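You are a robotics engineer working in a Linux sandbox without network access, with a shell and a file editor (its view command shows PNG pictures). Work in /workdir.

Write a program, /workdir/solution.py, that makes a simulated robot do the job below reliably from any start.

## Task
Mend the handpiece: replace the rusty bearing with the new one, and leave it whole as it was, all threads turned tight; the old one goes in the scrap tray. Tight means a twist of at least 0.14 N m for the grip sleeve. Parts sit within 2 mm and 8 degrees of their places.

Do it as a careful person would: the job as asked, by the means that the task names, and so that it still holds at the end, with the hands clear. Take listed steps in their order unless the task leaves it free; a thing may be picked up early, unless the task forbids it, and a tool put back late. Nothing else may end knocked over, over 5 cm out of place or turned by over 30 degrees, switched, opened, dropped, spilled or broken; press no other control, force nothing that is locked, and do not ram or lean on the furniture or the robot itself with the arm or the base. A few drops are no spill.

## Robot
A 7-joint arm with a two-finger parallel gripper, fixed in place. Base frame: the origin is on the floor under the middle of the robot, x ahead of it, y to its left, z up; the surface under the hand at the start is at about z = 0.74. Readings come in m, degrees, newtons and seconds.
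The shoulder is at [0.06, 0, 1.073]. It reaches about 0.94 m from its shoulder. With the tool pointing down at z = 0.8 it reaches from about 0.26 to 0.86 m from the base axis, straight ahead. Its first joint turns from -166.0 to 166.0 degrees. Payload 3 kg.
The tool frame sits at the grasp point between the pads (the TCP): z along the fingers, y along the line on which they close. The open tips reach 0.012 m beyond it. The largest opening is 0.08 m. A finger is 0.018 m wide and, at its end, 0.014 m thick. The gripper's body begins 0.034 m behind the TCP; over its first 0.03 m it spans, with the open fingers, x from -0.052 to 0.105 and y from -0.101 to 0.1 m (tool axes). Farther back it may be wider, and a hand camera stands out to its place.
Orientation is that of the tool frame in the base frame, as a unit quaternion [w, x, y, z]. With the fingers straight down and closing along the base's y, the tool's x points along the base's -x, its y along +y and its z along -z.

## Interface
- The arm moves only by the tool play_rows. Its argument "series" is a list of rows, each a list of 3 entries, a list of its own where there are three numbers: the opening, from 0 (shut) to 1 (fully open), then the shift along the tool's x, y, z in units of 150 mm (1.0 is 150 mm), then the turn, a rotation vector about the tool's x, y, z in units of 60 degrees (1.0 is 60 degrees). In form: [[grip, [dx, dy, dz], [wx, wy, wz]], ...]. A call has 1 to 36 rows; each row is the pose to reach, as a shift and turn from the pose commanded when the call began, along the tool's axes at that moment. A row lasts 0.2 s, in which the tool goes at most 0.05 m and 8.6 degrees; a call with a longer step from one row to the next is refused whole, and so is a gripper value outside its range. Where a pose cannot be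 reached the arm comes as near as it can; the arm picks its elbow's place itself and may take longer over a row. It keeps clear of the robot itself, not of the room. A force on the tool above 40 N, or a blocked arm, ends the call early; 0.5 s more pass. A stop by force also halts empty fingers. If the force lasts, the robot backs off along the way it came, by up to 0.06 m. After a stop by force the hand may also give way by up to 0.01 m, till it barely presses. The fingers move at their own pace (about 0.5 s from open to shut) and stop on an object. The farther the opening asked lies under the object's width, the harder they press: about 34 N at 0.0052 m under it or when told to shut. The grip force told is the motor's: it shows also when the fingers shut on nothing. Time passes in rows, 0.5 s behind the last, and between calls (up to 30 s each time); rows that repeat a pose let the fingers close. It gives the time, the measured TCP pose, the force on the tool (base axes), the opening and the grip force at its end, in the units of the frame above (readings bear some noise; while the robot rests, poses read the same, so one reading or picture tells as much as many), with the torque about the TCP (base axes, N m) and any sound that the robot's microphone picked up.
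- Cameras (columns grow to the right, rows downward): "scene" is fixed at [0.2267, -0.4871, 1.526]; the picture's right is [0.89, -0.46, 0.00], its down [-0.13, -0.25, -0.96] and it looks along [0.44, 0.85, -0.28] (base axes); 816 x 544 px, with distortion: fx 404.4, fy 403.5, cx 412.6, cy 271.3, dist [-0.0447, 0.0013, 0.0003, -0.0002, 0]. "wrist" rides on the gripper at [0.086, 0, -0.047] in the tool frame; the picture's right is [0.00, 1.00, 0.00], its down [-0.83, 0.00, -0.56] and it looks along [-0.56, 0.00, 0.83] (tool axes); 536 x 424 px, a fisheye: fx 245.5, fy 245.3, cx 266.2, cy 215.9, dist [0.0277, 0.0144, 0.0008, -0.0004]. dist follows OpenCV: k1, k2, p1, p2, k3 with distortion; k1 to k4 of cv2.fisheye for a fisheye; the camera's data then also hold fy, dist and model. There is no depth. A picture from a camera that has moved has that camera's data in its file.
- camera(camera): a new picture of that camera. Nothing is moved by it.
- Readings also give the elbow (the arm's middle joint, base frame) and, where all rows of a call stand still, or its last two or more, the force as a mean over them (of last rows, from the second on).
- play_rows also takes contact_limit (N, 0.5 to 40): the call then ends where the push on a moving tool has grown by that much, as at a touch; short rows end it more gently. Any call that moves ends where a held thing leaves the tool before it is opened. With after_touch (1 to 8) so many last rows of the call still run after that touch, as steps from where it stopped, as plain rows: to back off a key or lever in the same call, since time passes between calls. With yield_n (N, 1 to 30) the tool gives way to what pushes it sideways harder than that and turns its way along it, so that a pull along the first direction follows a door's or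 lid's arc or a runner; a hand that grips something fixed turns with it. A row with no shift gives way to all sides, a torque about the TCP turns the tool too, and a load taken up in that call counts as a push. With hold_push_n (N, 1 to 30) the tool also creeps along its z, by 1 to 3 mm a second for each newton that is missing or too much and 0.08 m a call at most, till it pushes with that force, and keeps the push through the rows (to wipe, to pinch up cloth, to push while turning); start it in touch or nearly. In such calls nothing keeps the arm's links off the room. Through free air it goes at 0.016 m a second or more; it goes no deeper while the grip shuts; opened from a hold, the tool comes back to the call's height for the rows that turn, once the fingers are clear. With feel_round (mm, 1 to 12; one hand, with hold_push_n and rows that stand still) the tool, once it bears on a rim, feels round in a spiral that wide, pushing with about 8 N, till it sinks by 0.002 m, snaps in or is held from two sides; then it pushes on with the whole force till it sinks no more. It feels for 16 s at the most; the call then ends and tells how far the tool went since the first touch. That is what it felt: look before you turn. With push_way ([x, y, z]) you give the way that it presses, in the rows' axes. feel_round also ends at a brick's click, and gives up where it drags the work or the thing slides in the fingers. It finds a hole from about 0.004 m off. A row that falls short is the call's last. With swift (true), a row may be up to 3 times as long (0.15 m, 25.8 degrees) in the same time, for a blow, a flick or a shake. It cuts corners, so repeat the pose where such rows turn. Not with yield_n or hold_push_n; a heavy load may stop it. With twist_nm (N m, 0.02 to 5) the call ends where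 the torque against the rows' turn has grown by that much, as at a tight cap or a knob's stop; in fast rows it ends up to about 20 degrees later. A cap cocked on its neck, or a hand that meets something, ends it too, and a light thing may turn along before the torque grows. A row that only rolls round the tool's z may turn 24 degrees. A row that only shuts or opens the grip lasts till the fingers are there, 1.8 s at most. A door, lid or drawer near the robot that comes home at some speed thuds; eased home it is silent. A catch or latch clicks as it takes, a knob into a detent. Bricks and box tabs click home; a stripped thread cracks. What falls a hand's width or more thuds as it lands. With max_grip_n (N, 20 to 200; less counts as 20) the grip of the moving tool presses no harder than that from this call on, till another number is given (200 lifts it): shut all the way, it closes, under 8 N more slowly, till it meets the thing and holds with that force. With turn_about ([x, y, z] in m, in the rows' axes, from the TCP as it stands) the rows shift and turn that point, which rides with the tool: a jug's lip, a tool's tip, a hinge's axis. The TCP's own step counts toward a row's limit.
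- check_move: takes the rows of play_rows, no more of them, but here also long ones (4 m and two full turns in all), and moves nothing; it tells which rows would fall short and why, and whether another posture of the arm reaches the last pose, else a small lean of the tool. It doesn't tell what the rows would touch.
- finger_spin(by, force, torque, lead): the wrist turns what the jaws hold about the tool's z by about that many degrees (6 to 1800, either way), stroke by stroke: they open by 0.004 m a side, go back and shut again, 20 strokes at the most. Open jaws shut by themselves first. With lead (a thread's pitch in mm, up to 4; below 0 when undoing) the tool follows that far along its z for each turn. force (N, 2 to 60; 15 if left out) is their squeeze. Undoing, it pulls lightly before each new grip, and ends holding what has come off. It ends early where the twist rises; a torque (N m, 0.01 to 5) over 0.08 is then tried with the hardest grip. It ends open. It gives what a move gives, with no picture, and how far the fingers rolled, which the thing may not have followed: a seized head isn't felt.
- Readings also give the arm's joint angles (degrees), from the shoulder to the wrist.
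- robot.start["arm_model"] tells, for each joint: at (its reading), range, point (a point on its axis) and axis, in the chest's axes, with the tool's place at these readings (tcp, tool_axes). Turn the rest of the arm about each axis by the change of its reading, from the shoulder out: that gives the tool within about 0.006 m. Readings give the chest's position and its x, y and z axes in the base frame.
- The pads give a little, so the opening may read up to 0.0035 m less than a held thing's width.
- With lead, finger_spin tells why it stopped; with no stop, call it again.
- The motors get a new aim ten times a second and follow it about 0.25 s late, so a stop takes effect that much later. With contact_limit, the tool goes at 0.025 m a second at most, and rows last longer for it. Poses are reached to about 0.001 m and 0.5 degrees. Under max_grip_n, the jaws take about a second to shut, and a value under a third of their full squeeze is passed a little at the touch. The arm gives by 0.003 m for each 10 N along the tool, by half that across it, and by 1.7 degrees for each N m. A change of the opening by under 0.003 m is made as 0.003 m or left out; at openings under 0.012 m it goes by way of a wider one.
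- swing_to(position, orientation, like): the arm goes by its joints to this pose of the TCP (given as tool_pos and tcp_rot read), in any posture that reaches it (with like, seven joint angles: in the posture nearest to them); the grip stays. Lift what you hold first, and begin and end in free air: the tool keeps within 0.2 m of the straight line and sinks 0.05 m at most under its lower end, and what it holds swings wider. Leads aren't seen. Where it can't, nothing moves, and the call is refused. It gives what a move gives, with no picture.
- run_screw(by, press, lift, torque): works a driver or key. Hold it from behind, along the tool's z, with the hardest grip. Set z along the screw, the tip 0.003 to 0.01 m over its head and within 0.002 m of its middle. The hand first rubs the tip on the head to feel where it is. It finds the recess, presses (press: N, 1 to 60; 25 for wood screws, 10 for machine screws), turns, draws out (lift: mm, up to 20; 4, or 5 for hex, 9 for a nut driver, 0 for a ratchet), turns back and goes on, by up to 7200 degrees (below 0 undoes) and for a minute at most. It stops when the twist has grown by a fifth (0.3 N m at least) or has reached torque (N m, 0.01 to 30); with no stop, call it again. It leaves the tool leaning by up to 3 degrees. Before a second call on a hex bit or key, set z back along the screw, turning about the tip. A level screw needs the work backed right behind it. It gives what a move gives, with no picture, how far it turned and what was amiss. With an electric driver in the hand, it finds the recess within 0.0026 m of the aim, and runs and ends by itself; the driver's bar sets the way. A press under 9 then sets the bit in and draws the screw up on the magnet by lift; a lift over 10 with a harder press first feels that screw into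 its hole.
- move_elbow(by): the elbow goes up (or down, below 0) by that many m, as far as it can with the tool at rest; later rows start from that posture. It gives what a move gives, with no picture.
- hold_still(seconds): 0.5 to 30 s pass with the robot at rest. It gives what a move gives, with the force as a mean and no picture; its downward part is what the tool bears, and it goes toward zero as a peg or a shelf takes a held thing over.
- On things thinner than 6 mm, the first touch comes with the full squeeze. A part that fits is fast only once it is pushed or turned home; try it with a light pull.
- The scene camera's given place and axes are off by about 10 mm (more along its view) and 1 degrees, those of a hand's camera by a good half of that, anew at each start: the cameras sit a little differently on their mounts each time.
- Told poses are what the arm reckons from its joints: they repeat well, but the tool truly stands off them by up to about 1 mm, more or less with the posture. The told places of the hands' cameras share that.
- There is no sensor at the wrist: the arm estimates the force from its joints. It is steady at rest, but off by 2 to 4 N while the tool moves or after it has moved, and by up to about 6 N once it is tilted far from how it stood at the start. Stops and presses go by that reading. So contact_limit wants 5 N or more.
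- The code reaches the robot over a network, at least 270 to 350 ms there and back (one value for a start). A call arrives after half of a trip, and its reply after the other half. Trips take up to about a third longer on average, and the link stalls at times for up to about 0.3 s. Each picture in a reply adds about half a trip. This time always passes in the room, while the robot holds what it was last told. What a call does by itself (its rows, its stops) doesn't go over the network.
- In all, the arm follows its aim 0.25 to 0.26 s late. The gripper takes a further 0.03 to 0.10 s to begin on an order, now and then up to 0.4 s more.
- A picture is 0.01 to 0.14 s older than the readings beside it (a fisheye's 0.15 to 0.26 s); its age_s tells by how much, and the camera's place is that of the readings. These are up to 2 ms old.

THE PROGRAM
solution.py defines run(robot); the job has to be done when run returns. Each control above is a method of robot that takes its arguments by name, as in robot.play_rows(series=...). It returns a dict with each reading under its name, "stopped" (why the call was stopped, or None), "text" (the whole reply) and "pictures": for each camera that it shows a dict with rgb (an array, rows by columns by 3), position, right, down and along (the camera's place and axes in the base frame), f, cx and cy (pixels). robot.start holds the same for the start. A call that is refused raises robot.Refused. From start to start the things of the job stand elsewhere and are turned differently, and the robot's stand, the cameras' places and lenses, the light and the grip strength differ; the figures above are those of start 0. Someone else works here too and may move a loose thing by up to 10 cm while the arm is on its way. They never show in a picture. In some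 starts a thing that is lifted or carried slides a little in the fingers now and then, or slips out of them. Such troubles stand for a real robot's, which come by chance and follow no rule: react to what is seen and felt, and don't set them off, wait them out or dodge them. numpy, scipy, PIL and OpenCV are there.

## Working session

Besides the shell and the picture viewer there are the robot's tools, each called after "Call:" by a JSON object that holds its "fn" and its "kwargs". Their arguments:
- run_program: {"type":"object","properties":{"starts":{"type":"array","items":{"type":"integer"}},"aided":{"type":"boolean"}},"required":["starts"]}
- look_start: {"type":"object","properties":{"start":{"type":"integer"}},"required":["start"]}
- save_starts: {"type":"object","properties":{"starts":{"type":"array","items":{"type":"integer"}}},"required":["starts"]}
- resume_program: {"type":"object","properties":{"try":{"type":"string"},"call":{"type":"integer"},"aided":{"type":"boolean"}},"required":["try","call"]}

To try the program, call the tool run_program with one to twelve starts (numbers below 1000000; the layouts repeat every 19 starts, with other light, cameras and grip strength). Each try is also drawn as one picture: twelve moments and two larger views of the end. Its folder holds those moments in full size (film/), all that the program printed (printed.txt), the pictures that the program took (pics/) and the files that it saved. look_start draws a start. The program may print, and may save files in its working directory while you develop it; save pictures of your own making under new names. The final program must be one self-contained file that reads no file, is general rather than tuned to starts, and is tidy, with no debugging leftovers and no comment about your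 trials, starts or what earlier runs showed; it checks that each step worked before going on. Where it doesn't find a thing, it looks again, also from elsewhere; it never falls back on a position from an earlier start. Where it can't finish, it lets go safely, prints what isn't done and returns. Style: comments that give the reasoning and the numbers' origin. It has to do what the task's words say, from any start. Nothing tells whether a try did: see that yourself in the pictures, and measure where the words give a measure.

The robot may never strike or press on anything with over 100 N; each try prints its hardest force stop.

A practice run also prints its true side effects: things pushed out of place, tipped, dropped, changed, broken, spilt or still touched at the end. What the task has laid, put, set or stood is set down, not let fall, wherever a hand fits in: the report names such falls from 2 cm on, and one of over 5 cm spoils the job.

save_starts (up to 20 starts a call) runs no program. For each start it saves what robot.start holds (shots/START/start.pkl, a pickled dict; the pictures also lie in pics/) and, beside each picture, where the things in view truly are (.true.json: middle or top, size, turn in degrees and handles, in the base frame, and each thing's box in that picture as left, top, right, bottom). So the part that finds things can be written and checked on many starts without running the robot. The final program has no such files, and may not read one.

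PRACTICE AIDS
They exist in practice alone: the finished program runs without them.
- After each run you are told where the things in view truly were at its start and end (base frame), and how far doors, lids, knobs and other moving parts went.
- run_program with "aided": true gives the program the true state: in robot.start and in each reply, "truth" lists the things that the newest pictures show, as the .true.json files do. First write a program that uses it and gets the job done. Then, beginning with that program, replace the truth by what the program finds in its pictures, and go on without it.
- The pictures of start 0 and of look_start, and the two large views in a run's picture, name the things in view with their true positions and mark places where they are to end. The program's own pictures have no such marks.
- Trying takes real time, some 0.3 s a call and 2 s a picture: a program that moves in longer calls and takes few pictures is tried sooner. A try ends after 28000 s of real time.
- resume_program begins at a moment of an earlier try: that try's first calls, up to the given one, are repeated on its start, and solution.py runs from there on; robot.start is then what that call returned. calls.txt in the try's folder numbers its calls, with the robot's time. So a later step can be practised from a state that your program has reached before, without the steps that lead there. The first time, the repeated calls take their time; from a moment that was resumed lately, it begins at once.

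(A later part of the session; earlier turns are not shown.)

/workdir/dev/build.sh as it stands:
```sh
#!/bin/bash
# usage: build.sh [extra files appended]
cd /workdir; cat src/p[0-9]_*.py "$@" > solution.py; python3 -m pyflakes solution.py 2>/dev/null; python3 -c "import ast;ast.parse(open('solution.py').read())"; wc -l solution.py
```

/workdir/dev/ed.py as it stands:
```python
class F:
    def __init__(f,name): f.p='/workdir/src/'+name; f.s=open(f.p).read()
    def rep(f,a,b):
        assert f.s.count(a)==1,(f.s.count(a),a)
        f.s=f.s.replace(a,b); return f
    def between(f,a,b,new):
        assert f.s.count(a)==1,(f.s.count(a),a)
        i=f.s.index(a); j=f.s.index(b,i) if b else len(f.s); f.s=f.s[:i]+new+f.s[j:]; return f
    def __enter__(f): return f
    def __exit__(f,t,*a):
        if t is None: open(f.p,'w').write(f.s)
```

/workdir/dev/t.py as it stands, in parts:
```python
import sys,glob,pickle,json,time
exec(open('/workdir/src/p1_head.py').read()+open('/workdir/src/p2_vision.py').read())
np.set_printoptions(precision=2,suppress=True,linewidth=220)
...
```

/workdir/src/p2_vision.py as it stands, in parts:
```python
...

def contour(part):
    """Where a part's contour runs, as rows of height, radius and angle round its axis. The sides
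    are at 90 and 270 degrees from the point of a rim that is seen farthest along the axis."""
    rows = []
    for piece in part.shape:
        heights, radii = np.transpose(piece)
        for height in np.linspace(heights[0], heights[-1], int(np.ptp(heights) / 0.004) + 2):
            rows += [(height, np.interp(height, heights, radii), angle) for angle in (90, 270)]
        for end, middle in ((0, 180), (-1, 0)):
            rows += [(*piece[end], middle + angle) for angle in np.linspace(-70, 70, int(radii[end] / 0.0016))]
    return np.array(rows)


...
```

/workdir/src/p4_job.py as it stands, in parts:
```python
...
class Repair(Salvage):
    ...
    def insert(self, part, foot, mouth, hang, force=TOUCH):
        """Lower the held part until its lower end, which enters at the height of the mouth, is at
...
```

```bash
cd /workdir; sed -n 1,400p src/p4_job.py
```

```text
# ----------------------------------------------------------------------------------------- the job

TRAVEL = BENCH + 0.20   # at this TCP height a held sleeve passes well over the spindle
HOVER = 0.045           # the last picture is taken this far above the working height
TOUCH = 6               # N; the force estimate is off by up to 4 N while the arm moves
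LEANS = (0, 8, 16, 24, -10, -20)
STEEP = 28              # at a greater lean, the camera no longer looks down on a held part
SCOOP_LEAN = -40        # the most at which the fingertips reach the bench before the palm does
TIP_LEAN = -55          # from a grip at 18, this tilts a part past its tipping point
# Where a blocked part is tried next, in mm ahead and to the left. The fittings' chamfers catch
# from about 1 mm, and the camera judges ahead less well than sideways.
PROBES = ((0, 0), (1, 0), (-1, 0), (0, 1), (0, -1), (1.8, 0.8), (-1.8, -0.8), (1.8, -0.8),
          (-1.8, 0.8), (0, 2), (0, -2), (3, 0), (-3, 0))
# Off the handpiece a part has a seat: on which thing, how far along it, and its lower end's height.
SEATS = {POLISHER: ("board", HOLE_AT, PLATE_TOP), SLEEVE: ("board", PEG_AT, PLATE_TOP),
         NEW_BEARING: ("holder", PIN_AT, PIN_SEAT), OLD_BEARING: ("tray", 0, TRAY_FLOOR)}
# The height of its lower end on the handpiece. Unscrewed, the sleeve rests on top of its thread.
HOMES = {POLISHER: POLISHER_TOP - POLISHER_LENGTH, SLEEVE: COLLAR_TOP + THREAD_TURNS * THREAD_PITCH,
         NEW_BEARING: BEARING_SEAT, OLD_BEARING: BEARING_SEAT}


class Workplace:
    """Where everything is, and how the hand gets there."""

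    def __init__(self, robot):
        self.robot, self.arm = robot, Arm(robot)
        self.mount = np.zeros(6)
        self.home = self.card = None    # poses of the handpiece's axis and of the card
        self.poses = {}                 # of the loose things
        self.first_views = []           # of the untouched workplace
        self.spots = {}                 # where parts were laid aside
        # The held part's axis is offset ahead of the TCP, and its lower end drops under the TCP.
        # If it hangs crooked, that tip is off the axis (ahead and to the left); the tips are guesses.
        self.offset, self.drop, self.tips = 0.0, 0.0, [np.zeros(3)]
        # A part is at "home" on the handpiece, on its "seat" or in the "hand". One that has fallen
        # is "astray" until it is laid "aside".
        self.where = {POLISHER: "home", SLEEVE: "home", OLD_BEARING: "home", NEW_BEARING: "seat"}

    def look(self):
        return View(self.robot.camera(camera="wrist"), self.arm.now, self.mount)

    def beside_home(self, ahead, left, z):
        return placed([ahead, left, z], self.home)

    def survey(self):
        """Find the handpiece, the card and the loose things, and calibrate the camera on them."""
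        arm, view = self.arm, View(self.robot.start, self.robot.start, self.mount)
        # Lookouts lie high over everything, on an arc around the robot.
        lookouts = radial(arm.aim) + np.array([0, 40, -40, 80, -80])
        for yaw in [None, *lookouts]:
            if yaw is not None:
                arm.go(at(SHOULDER, 1.15) + 0.42 * heading(yaw), yaw, 0)
                view = self.look()
            for rough in search(view, STAND, view.tcp, 0.6):
                self.home = at(rough, nearest_turn(rough[2], radial(rough), 180))
                try:
                    arm.go(self.beside_home(-0.03, 0, BENCH + 0.30), self.home[2], 0, FULL_OPENING)
                    if self.calibrate():
                        return
                except Setback as setback:
                    print(f"survey: {setback}")
                arm.to_height(BENCH + 0.30)
        raise Setback("the handpiece was not found")

    def calibrate(self):
        """The camera sits up to 1 cm off its told place. Seen from several sides, the polisher's
        head, the stand and the plates agree only under the right mount."""
        arm, first = self.arm, self.look()
        rough = search(first, STAND, self.home, 0.05)
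        if not rough:
            return False
        stand = locate(first, STAND, at(rough[0], nearest_turn(rough[0][2], self.home[2], 180)), 5)[0]
        head, share = locate(first, head_outline(POLISHER_TOP), stand, 14)
        if share < 0.4:
            return False
        self.home = at(head, stand[2])
        outlines = {"head": head_outline(POLISHER_TOP), "stand": STAND}
        poses = {"head": head, "stand": stand}
        views, sightings = [first], []

        def sight(view, names, slack):
            for name in names:
                pose, share = locate(view, outlines[name], poses[name], slack)
                # A plate that is not about where it was may have been moved, and is left out.
                if share > 0.4 and (name not in LOOSE or distance(pose, poses[name]) < 0.008):
                    yield name, outlines[name], find_edges(view, outlines[name], pose)

        sightings += sight(first, outlines, 0)
        for ahead, left, z, turn in ((0, 0, 0.23, 55), (0, 0, 0.23, -55), (-0.03, -0.11, 0.22, -10),
                                     (-0.03, 0.10, 0.22, 15), (0, 0, 0.205, 0)):
            arm.go(self.beside_home(ahead, left, BENCH + z), self.home[2] + turn)
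            views.append(self.look())
            sightings += sight(views[-1], outlines, 20 if len(views) < 4 else 8)
            self.mount, poses = adjust(sightings, self.mount, poses, "soft_l1")
        for view in views:
            view.remount(self.mount)
        # Now the plates can be told apart by their size, and their sharp edges refine the fit.
        for name in ("board", "holder"):
            if any(self.recognise(name, view) for view in views):
                outlines[name], poses[name] = LOOSE[name], self.poses[name]
        for slack, loss in ((3, "soft_l1"), (0, "cauchy")):
            sightings = [seen for view in views for seen in sight(view, outlines, slack)]
            self.mount, poses = adjust(sightings, self.mount, poses, loss)
        if sum(name == "head" and support(edges, outline, poses[name]) > 0.5
               for name, outline, edges in sightings) < 4:
            self.mount = np.zeros(6)
            return False
        self.home = at(poses["head"], poses["stand"][2])
        self.card, self.first_views = find_card(first, self.home), views
        for name in LOOSE:
            if not any(self.recognise(name, view) for view in views):
                self.hunt(name)
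        return True

    def recognise(self, name, view):
        """Look for a loose thing all over one picture."""
        known = self.poses.get(name)
        pose = identify(view, name, *((self.home, 0.4) if known is None else (known, 0.2)))
        if pose is None:
            return False
        if known is not None:
            pose[2] = nearest_turn(pose[2], known[2], 180)
        elif name != "tray":
            # A plate's ends differ by the dark hole in the block or by the bearing's blue seal.
            def mark(end):
                if name == "board":
                    return view.dark_spot(placed([HOLE_AT, 0, BLOCK_TOP], end), 0.0015, 0.0055)
                seal = placed([PIN_AT, 0, PIN_SEAT + BEARING_HEIGHT], end) + circle(0.0065, 0)
                r, _, b = view.colours(seal).mean(axis=0)
                return b / r
            pose = max(pose, pose + [0, 0, 180], key=mark)
        self.poses[name] = pose
        return True

    def lookouts(self):
        """Pictures from high over the work, from several sides."""
        for ahead, left, turn in ((-0.03, 0, 0), (-0.05, -0.16, -20), (-0.05, 0.16, 20),
                                  (-0.20, 0, 0), (-0.03, -0.10, 60), (-0.03, 0.10, -60)):
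            self.travel(self.beside_home(ahead, left, 0), self.home[2] + turn, self.arm.lean,
                        height=BENCH + 0.28)
            yield self.look()

    def revisit(self):
        """The first pictures taken anew, so that what has changed stands out."""
        views = []
        for earlier in self.first_views:
            self.travel(earlier.tcp, nearest_turn(earlier.yaw, self.home[2]), 0, FULL_OPENING, earlier.tcp[2])
            views.append(self.look())
            views[-1].earlier = earlier
            for name in LOOSE:
                self.refresh(name, views[-1])
        return views

    def hunt(self, name):
        if not any(self.recognise(name, view) for view in self.lookouts()):
            raise Setback(f"the {name} was not found")

    def track(self, name, view):
        """Measure a loose thing again; False if it is not about where it was."""
        pose, share = locate(view, LOOSE[name], self.poses[name])
        if share < 0.35 or distance(pose, self.poses[name]) > 0.005:
            return False
        self.poses[name] = pose
        return True

    def refresh(self, name, view):
        """Keep up with a loose thing if a picture shows its place plainly."""
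        if view.sees(placed(LOOSE[name].points, self.poses[name])).mean() > 0.7 and not self.track(name, view):
            self.recognise(name, view)

    def seat(self, part):
        """Where a part's lower end is on its seat."""
        name, along, z = SEATS[part]
        point = placed([along, 0, z], self.poses[name])
        if name == "tray":
            # Of a tray at the end of the arm's reach, the near half is used.
            point -= np.clip(distance(point, SHOULDER) - 0.80, 0, 0.012) * heading(radial(point))
        return point

    def obstacles(self, part, near):
        """Points of all that the hand has to miss near a point, but for the part it deals with."""
        fitted = {other for other in self.where if self.where[other] == "home" and other is not part}
        points = [post(self.home, SLEEVE_RADIUS, BENCH + 0.04, COLLAR_TOP + 0.005),
                  placed(box_outline("blue", (0.027, 0.027), BENCH + 0.042, 0).points, self.home),
                  post(self.beside_home(0, -0.04, 0), 0.012, BENCH + 0.015, BENCH + 0.04)]    # knob
        if distance(near, self.home) > 0.01:
            points.append(post(self.home, SLEEVE_RADIUS if SLEEVE in fitted else BEARING_RADIUS,
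                               COLLAR_TOP, POLISHER_TOP if POLISHER in fitted else SPINDLE_TOP))
        if self.card is not None:
            up, across = np.mgrid[0:CARD_LENGTH:0.01, -CARD_WIDTH / 2 - 0.02:CARD_WIDTH / 2 + 0.021:0.01]
            slope = np.radians(CARD_LEAN)
            face = np.stack([up * np.sin(slope) - 0.005, across, BENCH + up * np.cos(slope)], axis=-1)
            points.append(placed(face.reshape(-1, 3), self.card))
        if "tray" in self.poses:
            points.append(placed(box_outline("red", (0.053, 0.038), TRAY_RIM, 0).points, self.poses["tray"]))
        sleeve_top = PLATE_TOP + SLEEVE_LENGTH if self.where[SLEEVE] == "seat" else PEG_TOP
        block_top = PLATE_TOP + POLISHER_LENGTH if self.where[POLISHER] == "seat" else BLOCK_TOP
        for name, along, radius, top in (("board", PEG_AT, SLEEVE_RADIUS, sleeve_top),
                                         ("board", HOLE_AT, 0.012, block_top),
                                         ("holder", PIN_AT, 0.007, PEG_TOP), ("holder", -PIN_AT, 0.007, PEG_TOP)):
            if name in self.poses and distance(near, placed([along, 0, 0], self.poses[name])) > 0.005:
                points.append(post(placed([along, 0, 0], self.poses[name]), radius, PLATE_TOP, top))
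        points += [post(spot, 0.02, BENCH, BENCH + POLISHER_LENGTH) for other, spot in self.spots.items()
                   if self.where[other] == "aside" and other is not part]
        points = np.vstack(points)
        return points[np.linalg.norm(points[:, :2] - near[:2], axis=1) < 0.25]

    def effort(self, point, yaw, lean, opening, obstacles, margin):
        """The cost of working at a point, straight down from above. The hand likes to face the
        bench upright, to keep a margin clear and to stay short of the arm's limits."""
        axes = tool_axes(yaw, lean)
        column = [at(point, z) for z in np.linspace(point[2], max(point[2], TRAVEL), 4)]
        room = min(clearance(p, axes, opening, obstacles) for p in column)
        stretch = max(wrist_reach(p, axes) for p in column)
        twist = abs(yaw - radial(point) - 45)
        return (abs(yaw - self.home[2]) / 100 + abs(lean) / 8 + 600 * max(0, margin - room)
                + 1000 * max(0, stretch - 0.706) + 0.15 * max(0, twist - 150))

    def stance(self, part, point, leans):
        """The best (cost, yaw, lean) for dealing with a part at a point."""
        obstacles = self.obstacles(part, point)
        return min((self.effort(point, yaw, lean, part.opening, obstacles, 0.012), yaw, lean)
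                   for yaw in wrist_yaw(self.home[2] + np.arange(0, 360, 10), point) for lean in leans)

    def travel(self, point, yaw, lean, opening=None, height=TRAVEL):
        """Up, and over to above a point; higher than usual where the card is in the way."""
        arm = self.arm
        obstacles = self.obstacles(arm.load, (arm.aim + at(point, 0)) / 2)
        for z in (height, BENCH + 0.26, BENCH + 0.32):
            z = max(z, height)
            way = np.linspace(np.r_[at(arm.aim, z), arm.yaw, arm.lean], np.r_[at(point, z), yaw, lean], 12)
            if all(clearance(p[:3], tool_axes(*p[3:]), arm.opening, obstacles) > 0.01 for p in way):
                break
        if arm.aim[2] < z - 0.002:
            arm.to_height(z, step=0.025)
        # Far out, the hand reaches only while it leans outwards; it draws in to turn.
        step, excess = 0.03 if arm.load else 0.04, max(wrist_reach(p[:3], tool_axes(*p[3:])) for p in way) - 0.715
        if excess > 0:
            inward = -(excess + 0.015) * heading(radial(point))
            arm.go(at(arm.aim, z) + inward, step=step)
            arm.go(at(point, z) + inward, yaw, lean, opening, step=step)
        arm.go(at(point, z), yaw, lean, opening, step=step)

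    def approach(self, part, leans):
        """Hover over a part's seat, which someone may have moved meanwhile, and measure it anew.
        Gives the pictures from travel height and from close by."""
        arm, name = self.arm, SEATS[part][0]
        for _ in range(6):
            target = self.seat(part) + part.hang * UP
            _, yaw, lean = self.stance(part, target, leans)
            self.travel(target, yaw, lean, None if arm.load else part.opening)
            view, planned = self.look(), dict(self.poses)
            for other in LOOSE.keys() - {name}:
                self.refresh(other, view)
            if not self.track(name, view) and not self.recognise(name, view):
                self.hunt(name)
            if distance(arm.aim, target) > 0.005 or any(
                    distance(planned[other], self.poses[other]) > 0.005 for other in LOOSE):
                continue
            arm.go(self.seat(part) + (part.hang + HOVER) * UP, step=0.03)
            close = self.look()
            if self.track(name, close):
                return view, close
        raise Setback(f"the {name} could not be measured")

    def over_home(self, part, leans):
        arm = self.arm
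        _, yaw, lean = self.stance(part, at(self.home, HOMES[part] + part.hang), leans)
        self.travel(self.home, yaw, lean, None if arm.load else part.opening)

    def is_at(self, part, foot, view):
        """Does the picture show a part standing with its lower end at a point?"""
        if part is POLISHER:
            return view.shows("green", foot + circle(0.0065, POLISHER_LENGTH - 0.001)).mean() > 0.5
        if part is SLEEVE:
            tops = bench_grid(foot, 0.003, foot[2] + SLEEVE_LENGTH, 0.0015).reshape(-1, 3)
            return max(view.dark_spot(top, 0.003, 0.0063) for top in tops) > 0.45    # its hole
        colour = "blue" if part is NEW_BEARING else "rust"
        return view.shows(colour, foot + circle(0.0065, BEARING_HEIGHT)).mean() > 0.25

    def is_seated(self, part, view):
        if part is not OLD_BEARING:
            return self.is_at(part, self.seat(part), view)
        floor = np.stack(np.broadcast_arrays(np.arange(-0.046, 0.047, 0.001)[:, None],
                                             np.arange(-0.031, 0.032, 0.001), TRAY_FLOOR + 0.005), axis=-1)
        # Seen from above, the bearing takes the red out of some 200 of these square millimetres.
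        red, green, _ = view.colours(placed(floor, self.poses["tray"])).T
        return 80 < np.sum(red - green < np.median(red - green) / 2) < 500

    def is_home(self, part, view):
        if part is SLEEVE:
            # It is there if it hides the bearing.
            return not any(self.is_at(bearing, at(self.home, BEARING_SEAT), view)
                           for bearing in (OLD_BEARING, NEW_BEARING))
        # A polisher that is not pushed home stands higher.
        return any(self.is_at(part, at(self.home, HOMES[part] + up), view)
                   for up in ((0, 0.005, 0.01) if part is POLISHER else (0,)))


class Salvage(Workplace):
    """Gets a fallen part back into the hand, upright. If it has toppled, it is first moved to a
    free spot, where the hand has room to grip it aslant."""

    def __init__(self, robot):
        super().__init__(robot)
        self.misses = []    # stances in which the fingers have just failed to get a part

    def hold(self, part, foot, tilt=0):
        """Note how a part sits in the fingers, from where its lower end was when they shut and how
        far it was tilted towards the yaw."""
        axes = tool_axes(self.arm.yaw, -tilt)
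        self.offset, self.drop = -(foot - self.arm.position) @ axes[:, 0], (foot - self.arm.position) @ axes[:, 2]
        self.where[part], self.tips = "hand", [np.zeros(3)]

    def floor(self, point):
        """The point under a point on the bench, on a plate or in the tray."""
        for name, pose in self.poses.items():
            if np.all(abs(turned(at(point - pose, 0), -pose[2])[:2]) < LOOSE[name].half):
                return at(point, TRAY_FLOOR if name == "tray" else PLATE_TOP)
        return at(point, BENCH)

    def walls(self):
        """The low walls that a fingertip meets near the bench, at their top and halfway down."""
        tops = np.vstack([placed(STAND.points, self.home),
                          *(placed(LOOSE[name].points, self.poses[name]) for name in LOOSE)])
        return np.vstack([tops, tops - (tops[:, 2:] - BENCH) / 2 * UP])

    def free_spot(self, part):
        """Bare bench in easy reach, with room for the hand to turn on the spot."""
        grid = bench_grid(self.home, 0.3, BENCH, 0.02).reshape(-1, 3)
        spots = []
        for spot in grid[abs(np.linalg.norm(grid[:, :2] - SHOULDER[:2], axis=1) - 0.52) < 0.13]:
            ring = spot + circle(0.05, 0)
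            if any(np.mean(view.sees(ring) & view.shows("bench", ring)) > 0.95 for view in self.first_views):
                points = np.vstack([self.obstacles(part, spot), self.walls()])
                # Tall things have to be missed by the hand's body, which reaches out 0.115.
                room = np.linalg.norm(points[:, :2] - spot[:2], axis=1) - 0.06 * (points[:, 2] > BENCH + 0.04)
                spots.append((min(room.min(), 0.09) - 0.05 * distance(spot, self.home), *spot))
        if not spots or max(spots)[0] < 0.06:
            raise Setback("there is no free spot on the bench")
        return np.array(max(spots)[1:])

    def inspect(self, part, near):
        """Pictures of a place from three sides, each from as close as the hand can come."""
        obstacles, views = self.obstacles(part, near), []
        earlier = min((view for view in self.first_views if view.sees(near + circle(0.03, 0)).all()),
                      key=lambda view: distance(view.eye, near), default=None)
        # The upright hand reaches 0.75 from the shoulder at any yaw.
        station = near - max(0, distance(near, SHOULDER) - 0.75) * heading(radial(near))
        for yaw in self.home[2] + np.array([-60, 30, 120]):
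            self.travel(station, yaw, 0, FULL_OPENING)
            for z in (BENCH + 0.09, BENCH + 0.14):
                if clearance(at(station, z), self.arm.axes, FULL_OPENING, obstacles) > 0.015:
                    self.arm.to_height(z, step=0.025)
                    break
            views.append(self.look())
            views[-1].earlier = earlier
        return views

    def fits(self, part, views, spots):
        """The (likeness, waist, axis) of a part near each of some spots, the best first."""
        # Other steel that is new in the pictures: a parked part, or the new bearing's bare pin.
        taken = [(self.seat(other), 0.018) for other in SEATS if self.where[other] == "seat"]
        taken += [(self.spots[other], 0.03) for other in self.spots
                  if self.where[other] == "aside" and other is not part]
        taken += [(self.seat(NEW_BEARING), 0.008)]
        fits = [fit_part(views, part, self.floor(spot)) for spot in spots]
        return sorted((fit for fit in fits
                       if part.colour != "steel" or all(distance(fit[1], spot) > gap for spot, gap in taken)),
                      key=lambda fit: -fit[0])

    def find(self, part):
        """The waist and axis of a loose part. What looks like it from afar is inspected closely."""
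        if self.where[part] == "aside":
            places = [self.spots[part]]
        else:
            views = self.revisit()
            fits = self.fits(part, views, new_spots(views, part, self.home, 0.4))
            places = [self.floor(centre) for score, centre, _ in fits[:3] if score > 0.12]
        for place in places:
            views = self.inspect(part, place)
            for score, centre, axis in self.fits(part, views, [place, *new_spots(views, part, place, 0.04)]):
                if score > 0.3:
                    return centre, axis
        raise Setback("it was not found")

    def grips(self, part, centre, axis, leans, turns):
        """The ways to grip a loose part with the hand turned by one of the turns from its axis:
        (cost, yaw, lean, the least and the most width between the jaws, x, y, z)."""
        obstacles, walls = self.obstacles(part, centre), self.walls()
        lying, length = abs(axis[2]) < 0.9, part.shape[-1][-1][0] - part.shape[-1][0][0]
        for turn, lean in product(turns if lying else range(0, 360, 15), leans):
            yaw = wrist_yaw(bearing_of(axis) + turn, centre)
            axes, (along, across, _) = tool_axes(yaw, lean), abs(heading(turn * lying))
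            # Jaws that close askew may or may not turn the part into line.
            most = along * part.width + across * length
            least = min(most, part.width, length if across > 0.1 else most)
            low = max(centre[2], self.floor(centre)[2] + 0.001 + depth(hand_boxes(0)[:2], axes))
            # In a tight place, the edge or the very end of the pads will do. On the faces of the
            # polisher's head, they have to stay beside its shank.
```

```bash
cd /workdir; sed -n 400,800p src/p4_job.py; cat dev/debug.py; cat dev/lg.sh
```

```text
            # polisher's head, they have to stay beside its shank.
            shifts = (-0.013, 0.013) if part is POLISHER and across > 0.1 else (0, -0.004, 0.004, -0.008, 0.008)
            for shift, lift in product(shifts, (0, 0.005)):
                point = at(centre, low + lift) + shift * heading(yaw)
                x, _, z = (centre - point) @ axes
                if np.min(np.abs(shifts)) - 0.002 < abs(x) < max(shifts) + 0.001 and z < FINGERTIP:
                    # No wall may be under the open fingers, nor between them.
                    room = min(clearance(point, axes, opening, walls) for opening in (0, most + 0.012))
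                    cost = (self.effort(point, yaw, lean, most + 0.012, obstacles, 0.005)
                            + 1000 * max(0, 0.004 - room) + 200 * (abs(x) + lift)
                            + 300 * max(0, z - 0.006) + 6 * along * across)
                    # A higher cost means that the hand would be well inside something, or out of reach.
                    if cost < 14:
                        tried = sum(np.hypot(nearest_turn(yaw - miss[0], 0, 180), 2 * (lean - miss[1])) < 25
                                    for miss in self.misses)
                        yield cost + 3 * tried, yaw, lean, least, most, *point

    def seize(self, part, centre, axis, leans, turns):
        arm, grip = self.arm, min(self.grips(part, centre, axis, leans, turns), default=None)
        if grip is None:
            raise Setback("the hand cannot get at it")
        _, yaw, lean, least, most, *point = grip
        self.misses.append((yaw, lean))
        self.travel(point, yaw, lean, most + 0.012)
        if not arm.go(point, step=0.004, touch=TOUCH + 2):
            arm.to_height(arm.position[2] + 0.001)
        arm.grip(part._replace(width=least, opening=most + 0.012), most - least)
        self.misses.clear()

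    def lay_aside(self, part, spot, yaw, lean):
        """Lay the held part down on the bench."""
        arm = self.arm
        arm.to_height(arm.aim[2] + 0.03, step=0.008)
        self.travel(spot, wrist_yaw(yaw, spot), lean)
        arm.to_height(BENCH + 0.07, step=0.02)
        body, fingers = (depth(boxes, arm.axes) for boxes in np.split(hand_boxes(0), [4])[::-1])
        # The fingers open only a little, so that a round part comes to rest between them.
        opening = arm.now["width"] + 0.006
        with suppress(Setback):     # if it slips now, it is as good as down
            if not arm.to_height(BENCH + max(body + 0.003, fingers - 0.003), step=0.003, touch=TOUCH):
                arm.to_height(arm.position[2] + 0.001)
        arm.release(opening)
        self.robot.hold_still(seconds=1)
        arm.to_height(BENCH + 0.07, step=0.006)
        self.where[part], self.spots[part] = "aside", spot

    def rescue(self, part):
        """Take a loose part in the hand or, if it cannot be held upright yet, lay it down better."""
        arm, (centre, axis) = self.arm, self.find(part)
        tilt = min(part.tilts, key=lambda rest: abs(rest - np.degrees(np.arccos(axis[2]))))
        any_turn = range(0, 360, 90 if part is POLISHER else 15)
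        if part is OLD_BEARING or tilt == 0 or (part is NEW_BEARING and tilt == 180):
            self.seize(part, centre, axis, LEANS, any_turn)
            self.hold(part, centre - waist(part) * UP)
            arm.to_height(arm.aim[2] + 0.03, step=0.008)
        elif self.where[part] == "astray":
            spot = self.free_spot(part)
            self.seize(part, centre, axis, (0, 10, 20, -15, -30, SCOOP_LEAN), any_turn)
            self.lay_aside(part, spot, arm.yaw + self.facing(part, spot) - bearing_of(axis), arm.lean)
        elif part is not NEW_BEARING and tilt != 180:
            # A quarter turn of the lean stands it up; the hand cannot lean far either way.
            self.seize(part, centre, axis, (SCOOP_LEAN,), (0,))
            axis = np.sin(np.radians(tilt)) * heading(arm.yaw) + np.cos(np.radians(tilt)) * UP
            self.hold(part, centre - waist(part) * axis, tilt)
            arm.to_height(arm.aim[2] + 0.03, step=0.008)
            self.travel(centre, arm.yaw, SCOOP_LEAN + tilt)
        else:
            # What stands on its head or on its edge is tipped over.
            self.seize(part, centre, axis, (18,), (0, 180))
            self.lay_aside(part, self.spots[part], self.facing(part, self.spots[part]), TIP_LEAN)

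    def facing(self, part, spot):
        """The yaw at which the hand can best lean far over at a spot."""
        return self.stance(part, spot + 0.03 * UP, (TIP_LEAN,))[1]


class Repair(Salvage):
    """The steps of the job. Each is checked, and tried again from what is then seen."""

    screwed = True      # the sleeve is on its thread

    def bring(self, part, goals):
        """Move a part to the first of the goals, until it is found at one of them."""
        for _ in range(14):
            try:
                if self.where[part] != "hand":
                    self.take(part)
                elif goals[0] == "home":
                    self.fit(part)
                elif part is OLD_BEARING:
                    self.scrap(part)
                else:
                    self.park(part)
            except Setback as setback:
                print(f"{part.name}: {setback}")
                if self.where[part] != "hand" or not self.arm.load:
                    self.let_go()
                    self.where[part] = self.whereabouts(part)
            if self.where[part] in goals:
                return
        raise Setback(f"the {part.name} could not be moved")

    def let_go(self):
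        """Lay down what is held, and open the fingers."""
        arm = self.arm
        if arm.load:
            part = next(part for part in self.where if part.name == arm.load.name)
            spot = self.free_spot(part)
            self.lay_aside(part, spot, *self.stance(part, spot + 0.03 * UP, (np.clip(arm.lean, -30, 12),))[1:])
        arm.go(opening=max(arm.opening, OLD_BEARING.opening))

    def whereabouts(self, part):
        self.where[part] = "astray"
        self.over_home(part, (0,))
        if self.is_home(part, self.look()):
            return "home"
        # A bearing that has fallen into the tray is still to be set down properly.
        seated = part is not OLD_BEARING and self.is_seated(part, self.approach(part, LEANS)[0])
        return "seat" if seated else "astray"

    def shared_lean(self, part):
        """A part stays upright only if it is set down with the lean with which it was picked up."""
        if part is OLD_BEARING:
            return 0
        ends = at(self.home, HOMES[part] + part.hang), self.seat(part) + part.hang * UP
        return min(LEANS, key=lambda lean: sum(self.stance(part, end, (lean,))[0] for end in ends))

    def close_on(self, part, point):
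        """Come down around a part that stands at a point, and grip it."""
        arm = self.arm
        if not arm.go(point, step=0.005, touch=TOUCH + 2) and not arm.go(point, step=0.003, touch=TOUCH + 2):
            raise Setback(f"the fingers met something beside the {part.name}")
        arm.grip(part)
        self.hold(part, at(point, arm.position[2] - part.hang))

    def take(self, part):
        {"home": self.take_off, "seat": self.pick_up}.get(self.where[part], self.rescue)(part)

    def take_off(self, part):
        """Take a part off the handpiece."""
        arm, grip, lean = self.arm, at(self.home, HOMES[part] + part.hang), self.shared_lean(part)
        self.over_home(part, (0,) if part is SLEEVE and self.screwed else (lean,))
        view = self.look()
        if part is POLISHER:
            grip[2] -= min(0, head_sag(view, at(self.home, POLISHER_TOP)))
        elif part is SLEEVE and self.screwed:
            self.unscrew()
        elif not self.is_home(part, view):
            raise Setback("it is not on the handpiece")
        if arm.load and abs(lean) > 1:
            # The sleeve is unscrewed upright, and then gripped anew with the lean.
            arm.go(grip - 0.004 * UP, step=0.003, touch=TOUCH)
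            arm.release(part.opening)
            self.over_home(part, (lean,))
        if not arm.load:
            arm.go(grip + 0.015 * UP, step=0.02)
            self.close_on(part, grip)
        # Straight up and slowly, until the part is off the spindle.
        arm.go(at(self.home, SPINDLE_TOP + part.hang + 0.008), step=0.004 if part is POLISHER else 0.008)

    def unscrew(self):
        """Turn the sleeve back until a light pull lifts it; ends holding it."""
        arm = self.arm
        arm.go(at(self.home, SPINDLE_TOP), step=0.02)
        arm.go(at(self.home, COLLAR_TOP + SLEEVE.hang), step=0.005, touch=TOUCH + 2)
        # One call manages a little less than the three turns.
        for turn in (950, 250, 250, 250, 400, 400, 950):
            arm.spin(by=-turn, force=60, lead=-1000 * THREAD_PITCH)
            if turn < 950 and arm.try_grip(SLEEVE):
                start = arm.position[2]
                if arm.to_height(start + 0.008, step=0.002, touch=TOUCH + 2) and arm.position[2] > start + 0.006:
                    self.screwed = False
                    self.hold(SLEEVE, at(self.home, arm.position[2] - SLEEVE.hang))
                    return
                arm.release(SLEEVE.opening)
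            arm.go(at(self.home, HOMES[SLEEVE] + SLEEVE.hang), opening=SLEEVE.opening, step=0.005, touch=TOUCH + 2)
        raise Setback("it did not come off its thread")

    def pick_up(self, part):
        """Take a part from its seat."""
        arm, name = self.arm, SEATS[part][0]
        if not any(self.is_seated(part, view) for view in self.approach(part, (self.shared_lean(part),))):
            raise Setback(f"it is not on the {name}")
        foot = self.seat(part)
        self.close_on(part, foot + part.hang * UP)
        arm.to_height(foot[2] + part.hang + 0.012, step=0.003)
        # A part that jams takes the light plate along; then it is set back and gripped anew.
        if not self.track(name, self.look()) and not self.recognise(name, self.look()):
            arm.to_height(foot[2] + part.hang - 0.002, step=0.003, touch=TOUCH)
            arm.release(part.opening)
            raise Setback(f"the {name} came along")
        arm.to_height(foot[2] + part.hang + HOVER, step=0.008)

    def hang(self, part, view):
        """How far below the TCP the held part now ends; it may have slid in the fingers."""
        foot = view.tcp + self.offset * heading(view.yaw) - self.drop * UP
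        if part is NEW_BEARING or self.arm.lean > STEEP:
            return self.drop
        if part is POLISHER:
            return self.drop + head_sag(view, foot + POLISHER_LENGTH * UP)
        return self.drop + sleeve_sag(view, foot)

    def measure_tip(self, *views):
        """The polisher can hang crooked by a few degrees, which is millimetres at its tip. Its
        shank is faint against some backgrounds, so only what two pictures agree on is believed."""
        tips = [np.zeros(3)]
        for view in views:
            head = view.tcp + self.offset * heading(view.yaw)
            head[2] += POLISHER.hang - self.hang(POLISHER, view)
            tips.append(turned(shank_tip(view, head), -view.yaw))
        tip = np.median(tips, axis=0)
        # A drawing on the card behind it can mislead both, so plumb remains the second guess.
        self.tips = [tip, np.zeros(3)] if np.linalg.norm(tip) > 0.0012 else [tip]

    def look_from_above(self):
        self.arm.to_height(max(self.arm.aim[2], TRAVEL), step=0.025)
        return self.look()

    def insert(self, part, foot, mouth, hang, force=TOUCH):
        """Lower the held part until its lower end, which enters at the height of the mouth, is at
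        the foot. Where it is blocked, it is tried again a little aside."""
        arm = self.arm
        # How well its height is known; a bearing's slide in the fingers is not measured.
        play = {POLISHER: 0.004, SLEEVE: 0.006}.get(part, 0.010)
        level = mouth + hang + play
        for probe, tip in product(PROBES, self.tips):
            axis = foot + turned([probe[0] / 1000 - self.offset, probe[1] / 1000, 0], arm.yaw)
            entry = axis - turned(tip, arm.yaw)
            arm.go(at(entry, level), step=0.01)
            # The polisher's tip goes in first; then the hand comes over it and so sets it upright.
            if part is POLISHER and not arm.go(at(entry, mouth + hang - 0.005), step=0.002, touch=TOUCH + 2):
                arm.to_height(level, step=0.005)
                continue
            # A touch may be no more than a chamfer that guides the part, so it is followed up.
            for _ in range(4):
                before = arm.position[2]
                arm.go(at(axis, foot[2] + hang - 0.007), step=0.004, touch=force)
                short = arm.position[2] - foot[2] - hang
                if short < -0.005:
                    arm.to_height(mouth + hang + play, step=0.005)
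                    raise Setback("there was nothing under it")
                if short < play:
                    return
                if before - arm.position[2] < 0.001:
                    break
            level = mouth + hang + play if part is POLISHER else arm.position[2] + 0.004
            arm.to_height(level, step=0.005)
        arm.to_height(mouth + hang + play, step=0.005)
        raise Setback("it would not go into its place")

    def park(self, part):
        """Stand the held polisher or sleeve on the parts board."""
        arm = self.arm
        before = self.look_from_above()
        after, close = self.approach(part, (arm.lean,))
        if part is POLISHER:
            self.measure_tip(before, after)
        foot = self.seat(part)
        self.insert(part, foot, BLOCK_TOP if part is POLISHER else PEG_TOP, self.hang(part, close))
        arm.release(part.opening)
        arm.to_height(foot[2] + part.hang + HOVER + 0.02, step=0.015)
        view = self.look()
        self.track("board", view)
        if not self.is_seated(part, view):
            raise Setback("it did not stay on the board")
        self.where[part] = "seat"

    def scrap(self, part):
        """Lay the held bearing on the tray's floor. It need not stay level."""
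        arm = self.arm
        self.approach(part, LEANS)
        foot = self.seat(part)
        arm.go(foot + 0.025 * UP, step=0.02)
        arm.go(foot + (FINGERTIP - 0.006) * UP, step=0.003, touch=TOUCH)
        # Just off the floor, or the opening fingers would drag the tray along.
        arm.to_height(arm.position[2] + 0.0015)
        arm.release(part.opening)
        # So light a part can cling to a pad; then the fingers close on it again.
        arm.to_height(arm.aim[2] + 0.02, step=0.01)
        if arm.try_grip(part):
            raise Setback("it clung to a finger")
        if not self.is_seated(part, self.look_from_above()):
            raise Setback("it did not stay in the tray")
        self.where[part] = "seat"

    def fit(self, part):
        """Put the held part on the handpiece."""
        arm, foot = self.arm, at(self.home, HOMES[part])
        before = self.look_from_above() if part is POLISHER else None
        self.over_home(part, (arm.lean,))
        after = self.look()
        if part is POLISHER and arm.lean < STEEP:
            self.measure_tip(before, after)
        hang = self.hang(part, after)
        # The polisher has to pass the chuck's catch, which takes up to 20 N.
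        self.insert(part, foot, SPINDLE_TOP, hang, 26 if part is POLISHER else TOUCH)
        arm.release(part.opening)
        self.over_home(part, (0,))
        if not self.is_home(part, self.look()):
            raise Setback("it did not stay on the handpiece")
        self.where[part] = "home"

    def run_down(self):
        """Spin the sleeve down its thread; True once it bears on the collar."""
        arm = self.arm
        self.over_home(SLEEVE, (0,))
        arm.go(at(self.home, SPINDLE_TOP), step=0.02)
        arm.go(at(self.home, HOMES[SLEEVE] + SLEEVE.hang), step=0.005, touch=TOUCH + 2)
        self.screwed = True
        for _ in range(4):
            reason = arm.spin(by=1200, force=30, lead=1000 * THREAD_PITCH, torque=0.22)
            if "twist" in reason and collar_gap(self.look(), self.home) < 0.001:
                return True
            arm.go(at(self.home, COLLAR_TOP + SLEEVE.hang + 0.002), opening=SLEEVE.opening, step=0.005, touch=TOUCH + 2)
        return False

    def tighten(self):
        """Screw the sleeve tight. If it misses its thread, it is taken off and put on afresh."""
        arm = self.arm
        for tries_left in (2, 1, 0):
            if self.run_down():
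                break
            if not tries_left:
                raise Setback("the grip sleeve did not run down its thread")
            self.bring(SLEEVE, ("hand",))
            self.bring(SLEEVE, ("home",))
        # The arm's torque estimate is off by some 0.1 N m. So the sleeve is also turned under the
        # hardest grip until the pads slip on it, which takes about 0.3 N m.
        for _ in range(2):
            arm.go(at(self.home, COLLAR_TOP + SLEEVE.hang + 0.001), self.home[2] + 20, 0, SLEEVE.opening)
            arm.grip(SLEEVE)
            arm.go(yaw=arm.yaw - 40)
            arm.release(SLEEVE.opening)

    def press_polisher(self):
        """See that the polisher's head is as low as it was, and press it down if not."""
        arm = self.arm
        for force in (25, 32, 39, None):
            self.over_home(POLISHER, (0,))
            if head_sag(self.look(), at(self.home, POLISHER_TOP)) > -0.0015:
                return
            if force:
                arm.go(at(self.home, TRAVEL), opening=0)
                arm.to_height(POLISHER_TOP + FINGERTIP - 0.012, step=0.003, touch=force)
                arm.to_height(TRAVEL)
        raise Setback("the polisher stands too high")

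    def steps(self):
        return (("find the handpiece", self.survey),
                ("pull the polisher", lambda: self.bring(POLISHER, ("seat", "aside"))),
                ("take off the grip sleeve", lambda: self.bring(SLEEVE, ("seat", "aside"))),
                ("scrap the rusty bearing", lambda: self.bring(OLD_BEARING, ("seat",))),
                ("fit the new bearing", lambda: self.bring(NEW_BEARING, ("home",))),
                ("put on the grip sleeve", lambda: self.bring(SLEEVE, ("home",))),
                ("tighten the grip sleeve", self.tighten),
                ("put in the polisher", lambda: self.bring(POLISHER, ("home",))),
                ("press the polisher home", self.press_polisher))

    def withdraw(self):
        try:
            self.let_go()
            self.arm.to_height(max(self.arm.aim[2], BENCH + 0.28))
        except (Setback, self.robot.Refused) as reason:
            print(f"The hand could not be withdrawn: {reason}.")


def run(robot):
    repair, undone = Repair(robot), []
    steps = repair.steps()
    for number, (name, step) in enumerate(steps):
        try:
            step()
        except (Setback, robot.Refused) as reason:
            print(f"Could not {name}: {reason}.")
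            # A rusty bearing that is lost need not keep the handpiece in pieces.
            if "scrap" in name and repair.where[OLD_BEARING] == "astray" and not repair.arm.load:
                undone.append(name)
                continue
            undone += [name for name, _ in steps[number:]]
            break
    repair.withdraw()
    print(f"Not done: {'; '.join(undone)}." if undone else "The handpiece is mended.")


# ---- development logging only
import pickle as _pk, sys as _sys, traceback as _tb
_LOG=open('log.txt','w'); _K=[0]
def _log(*a): print(*a,file=_LOG,flush=True)
def _who():
    f=_sys._getframe(2); n=[]
    while f:
        if f.f_code.co_name not in('<genexpr>','<lambda>','run','_plain_run','go','look','to_height','call','<module>','wrapped') and 'self' in f.f_locals: n.append(f.f_code.co_name)
        f=f.f_back
    return '/'.join(n[::-1][-3:])
class _Robot:
    def __init__(s,r): s.r=r; s.start=r.start; s.Refused=r.Refused; s.job=None
    def __getattr__(s,name):
        def call(**kw):
            out=getattr(s.r,name)(**kw); w=_who()
            if name=='camera':
                s.truth=out.get('truth'); j=s.job; tag='%03d_%s'%(_K[0],w.replace('/','-')); _K[0]+=1
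                _pk.dump(dict(pic=out['pictures']['wrist'],reading={k:v for k,v in j.arm.now.items() if k not in('pictures','truth')},truth=out.get('truth'),mount=j.mount,home=j.home,poses=dict(j.poses),card=j.card),open(tag+'.pkl','wb'))
                _log('   pic',tag,[(t['name'][:6],t.get('centre'),t.get('tilt')) for t in out.get('truth') or [] if j.arm.load and j.arm.load.name in t['name']] or '')
            elif name!='check_move':
                R=quaternion_axes(out['tcp_rot'])
                _log('%6.1f'%out['t'],w,name[:4],np.round(out['tool_pos'],4).tolist(),'y%.0f l%.0f'%(bearing_of(R[:,1])-90,np.degrees(np.arcsin(np.hypot(*R[:2,2])))),'F',out['ft_force'],'T',out['ft_torque'][2],'w',out['width'],out['gripper_force'],'J3 %.0f'%out['joint angles'][2],kw.get('contact_limit',''),(out['stopped'] or '').replace('the force on the tool changed by as much as was asked','touch').replace('stopped in ','')[:60],[x for x in out['text'].split('\n') if x.startswith(('heard','fingers rolled'))] or '')
            return out
        return call
def _trace(owner,name,fmt=lambda r:r):
    f=owner[name] if isinstance(owner,dict) else getattr(owner,name)
    def wrapped(*a,**k):
        r=f(*a,**k)
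        with np.printoptions(precision=4,suppress=True): _log('     >',name,[getattr(x,'name',x) for x in a if isinstance(x,(str,Part))],fmt(r))
        return r
    if isinstance(owner,dict): owner[name]=wrapped
    else: setattr(owner,name,wrapped)
for _n in('head_sag','sleeve_sag','shank_tip','collar_gap','find_card','identify'): _trace(globals(),_n)
for _n in('shared_lean','is_home','is_seated','whereabouts'): _trace(Repair,_n)
_tr=Workplace.track
def _track(self,name,view):
    old=self.poses[name].copy(); r=_tr(self,name,view)
    if not r or distance(old,self.poses[name])>0.0015: _log('     > track',name,r,np.round(old,4),np.round(locate(view,LOOSE[name],old)[0],4),round(locate(view,LOOSE[name],old)[1],2))
    return r
Workplace.track=_track
_st=Workplace.stance
def _stance(self,part,point,leans):
    r=_st(self,part,point,leans)
    if _sys._getframe(1).f_code.co_name!='<genexpr>': _log('     > stance',part.name,np.round(point,4),np.round(r,2))
    return r
Workplace.stance=_stance
_init=Workplace.__init__
def _init2(self,robot): _init(self,robot); robot.job=self
Workplace.__init__=_init2
_plain_run=run
def run(robot):
    r=_Robot(robot)
    try: _plain_run(r)
    except Exception: print(_tb.format_exc()[-1500:])
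    _log('mount',np.round(r.job.mount*1e3,1),'home',r.job.home,r.job.poses)
#!/bin/bash
# lg.sh run from_pattern n_before n_after
f=/workdir/runs/$1/log.txt; n=$(grep -n -m1 -- "$2" $f | cut -d: -f1); sed -n "$((n>$3?n-$3:1)),$((n+$4))p" $f | sed 's/ play / /; s/, /,/g; s/  */ /g' | cut -c1-170
```

```bash
cd /workdir; ls runs | tail -30; ls runs/035* | head -30; for d in runs/035*; do echo "== $d"; grep -E "insert.*touch" $d/log.txt | awk '{print $2, $4,$5,$6}' | tr '\n' ';' | cut -c1-900; echo; done
```

```text
027_start259
028_start0
028_start7
029_start0
030_start0
031_start0
031_start7
032_start1
032_start2
032_start4
032_start5
033_start3
033_start4
033_start5
034_start10
034_start3
034_start6
034_start9
035_start300
035_start301
035_start302
035_start303
035_start304
035_start305
035_start306
035_start307
035_start308
035_start309
035_start310
035_start311
runs/035_start300:
000_survey-calibrate.pkl
001_survey-calibrate.pkl
002_survey-calibrate.pkl
003_survey-calibrate.pkl
004_survey-calibrate.pkl
005_survey-calibrate.pkl
006_bring-take-take_off.pkl
007_bring-park-look_from_above.pkl
008_bring-park-approach.pkl
009_bring-park-approach.pkl
010_bring-park.pkl
011_bring-take-take_off.pkl
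012_bring-park-look_from_above.pkl
013_bring-park-approach.pkl
014_bring-park-approach.pkl
015_bring-park.pkl
016_bring-take-take_off.pkl
017_bring-scrap-approach.pkl
018_bring-scrap-approach.pkl
019_bring-scrap-look_from_above.pkl
020_take-pick_up-approach.pkl
021_take-pick_up-approach.pkl
022_bring-take-pick_up.pkl
023_bring-fit.pkl
024_bring-fit.pkl
025_take-pick_up-approach.pkl
026_take-pick_up-approach.pkl
027_bring-take-pick_up.pkl
028_bring-fit.pkl
== runs/035_start300
bring/park/insert [0.3711, 0.6286, 0.7812];bring/park/insert [0.3325, 0.6678, 0.7823];bring/fit/insert [0.4647, 0.5357, 0.8618];bring/fit/insert [0.4649, 0.5355, 0.86];

== runs/035_start301
bring/park/insert [0.409, 0.6647, 0.7961];bring/park/insert [0.4103, 0.6652, 0.7968];bring/park/insert [0.4075, 0.6647, 0.7813];bring/park/insert [0.37, 0.7027, 0.7818];bring/fit/insert [0.5008, 0.5711, 0.8617];bring/fit/insert [0.5017, 0.5719, 0.8727];bring/fit/insert [0.5017, 0.5719, 0.8724];bring/fit/insert [0.502, 0.5723, 0.8764];bring/fit/insert [0.5007, 0.5711, 0.8596];

== runs/035_start302
bring/park/insert [0.3007, 0.6303, 0.7809];bring/park/insert [0.2622, 0.6695, 0.7822];bring/fit/insert [0.3943, 0.5364, 0.862];bring/fit/insert [0.3942, 0.5359, 0.8598];

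== runs/035_start303
bring/park/insert [0.337, 0.7356, 0.7829];bring/park/insert [0.2982, 0.7735, 0.782];bring/fit/insert [0.4304, 0.6432, 0.8622];bring/fit/insert [0.4298, 0.6422, 0.8655];

== runs/035_start304
bring/park/insert [0.2655, 0.6644, 0.7807];bring/park/insert [0.2282, 0.7027, 0.7816];bring/fit/insert [0.3597, 0.5716, 0.8621];bring/fit/insert [0.3594, 0.5714, 0.8599];

== runs/035_start305
bring/park/insert [0.3374, 0.5944, 0.7833];bring/park/insert [0.2992, 0.6326, 0.7828];bring/fit/insert [0.4307, 0.5005, 0.8618];bring/fit/insert [0.4306, 0.5006, 0.8604];

== runs/035_start306
bring/park/insert [0.8076, 0.1822, 0.7813];bring/park/insert [0.8073, 0.2353, 0.7826];bring/fit/insert [0.8087, 0.0498, 0.8621];bring/fit/insert [0.8086, 0.0502, 0.8607];

== runs/035_start307
bring/park/insert [0.3017, 0.7006, 0.781];bring/park/insert [0.263, 0.7399, 0.7823];bring/fit/insert [0.3952, 0.6073, 0.8619];bring/fit/insert [0.3952, 0.608, 0.8782];bring/fit/insert [0.3951, 0.6079, 0.8777];bring/fit/insert [0.3954, 0.608, 0.8776];bring/fit/insert [0.3954, 0.6082, 0.8772];bring/fit/insert [0.3945, 0.6061, 0.8725];bring/fit/insert [0.3948, 0.6064, 0.8724];bring/fit/insert [0.3945, 0.6083, 0.8742];bring/fit/insert [0.3945, 0.6082, 0.8741];bring/fit/insert [0.3953, 0.607, 0.8731];bring/fit/insert [0.3954, 0.6071, 0.8732];bring/fit/insert [0.3954, 0.608, 0.8738];bring/fit/insert [0.3954, 0.608, 0.8737];bring/fit/insert [0.3943, 0.6063, 0.8594];

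== runs/035_start308
bring/park/insert [0.302, 0.7715, 0.796];bring/park/insert [0.3018, 0.7728, 0.7967];bring/park/insert [0.302, 0.7708, 0.7812];bring/park/insert [0.2636, 0.8108, 0.7818];bring/fit/insert [0.3953, 0.6782, 0.8613];bring/fit/insert [0.3955, 0.6778, 0.8616];

== runs/035_start309
bring/park/insert [0.2697, 0.6654, 0.7978];bring/park/insert [0.2709, 0.6662, 0.7976];bring/park/insert [0.2684, 0.6662, 0.7975];bring/park/insert [0.2695, 0.6671, 0.7976];bring/park/insert [0.27, 0.6654, 0.7975];bring/park/insert [0.2716, 0.6676, 0.7978];bring/park/insert [0.2671, 0.6654, 0.7972];bring/park/insert [0.2712, 0.6659, 0.7974];bring/park/insert [0.2681, 0.6676, 0.7975];bring/park/insert [0.27, 0.6684, 0.7973];bring/park/insert [0.2704, 0.6648, 0.7976];bring/park/insert [0.2727, 0.6665, 0.7973];bring/park/insert [0.2667, 0.6663, 0.7967];bring/park/insert [0.2696, 0.6661, 0.7974];bring/park/insert [0.2712, 0.6662, 0.7975];bring/park/insert [0.269, 0.666, 0.7975];bring/park/insert [0.2696, 0.6674, 0.7972];bring/park/insert [0.2695, 0.6652, 0.7973];bring/park/insert [0.271, 0.6667, 0.7972];bring/park/insert [0.267, 0.6655, 0.7962];bring/park/insert [0.2712, 0.6658, 0.7974];bring

== runs/035_start310
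bring/park/insert [0.4078, 0.6647, 0.7813];bring/park/insert [0.3693, 0.7018, 0.782];bring/fit/insert [0.5016, 0.572, 0.8617];bring/fit/insert [0.5006, 0.5715, 0.8599];

== runs/035_start311
bring/park/insert [0.6078, 0.1319, 0.7809];bring/park/insert [0.6072, 0.1859, 0.7818];bring/fit/insert [0.6076, 0.0005, 0.8754];bring/fit/insert [0.6076, -0.0001, 0.8616];bring/fit/insert [0.6077, 0.0001, 0.8598];
```

```bash
cd /workdir; cat > /tmp/e.py <<'EOF'
import sys; sys.path.insert(0,'dev')
from ed import F
with F('p4_job.py') as f:
    f.rep("""PROBES = ((0, 0), (1, 0), (-1, 0), (0, 1), (0, -1), (1.8, 0.8), (-1.8, -0.8), (1.8, -0.8),
          (-1.8, 0.8), (0, 2), (0, -2), (3, 0), (-3, 0))""","""PROBES = ((0, 0), (-1, 0), (1, 0), (0, 1), (0, -1), (-1.8, -0.8), (1.8, 0.8), (-1.8, 0.8),
          (1.8, -0.8), (0, 2), (0, -2), (-3, 0), (3, 0))""")
with F('p2_vision.py') as f:
    f.rep("\n\n\n\n\ndef contour","\n\n\ndef contour")
EOF
python3 /tmp/e.py; tail -c 200 src/p2_vision.py | cat -A | tail -4; dev/build.sh dev/debug.py; grep -n -B3 -A3 "\- moving" solution.py
```

```text
score.max() > least and len(spots) < 8:$
        spots.append(grid[np.unravel_index(score.argmax(), score.shape)])$
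        score[np.linalg.norm(grid - spots[-1], axis=-1) < 0.025] = 0$
    return spots$
1538 solution.py
557-        spots.append(grid[np.unravel_index(score.argmax(), score.shape)])
558-        score[np.linalg.norm(grid - spots[-1], axis=-1) < 0.025] = 0
559-    return spots
560:# ------------------------------------------------------------------------------------------ moving
561-
562-class Arm:
563-    """Moves the hand by position and stance. Rows count from the pose last commanded, which the
```

```bash
cd /workdir; printf '\n\n' >> src/p2_vision.py; for f in src/p*.py; do echo $f; tail -c 30 $f | cat -A | tail -4; done; dev/build.sh dev/debug.py; grep -n -B3 -A2 "^# -----" solution.py
```

```text
src/p1_head.py
.060, -0.130]]])    # wrist$
$
$
src/p2_vision.py
0.025] = 0$
    return spots$
$
$
src/p3_arm.py
, z, 12) for z in heights])$
$
$
src/p4_job.py
e "The handpiece is mended.")$
1540 solution.py
132-        [[-0.060, -0.060, -0.300], [0.060, 0.060, -0.130]]])    # wrist
133-
134-
135:# ------------------------------------------------------------------------------------------ seeing
136-
137-# Light and colour cast vary, so all colours are taken relative to the bench's green, (1, 1, 1).
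--
559-    return spots
560-
561-
562:# ------------------------------------------------------------------------------------------ moving
563-
564-class Arm:
--
700-    return np.vstack([at(centre, 0) + circle(radius, z, 12) for z in heights])
701-
702-
703:# ----------------------------------------------------------------------------------------- the job
704-
705-TRAVEL = BENCH + 0.20   # at this TCP height a held sleeve passes well over the spindle
```

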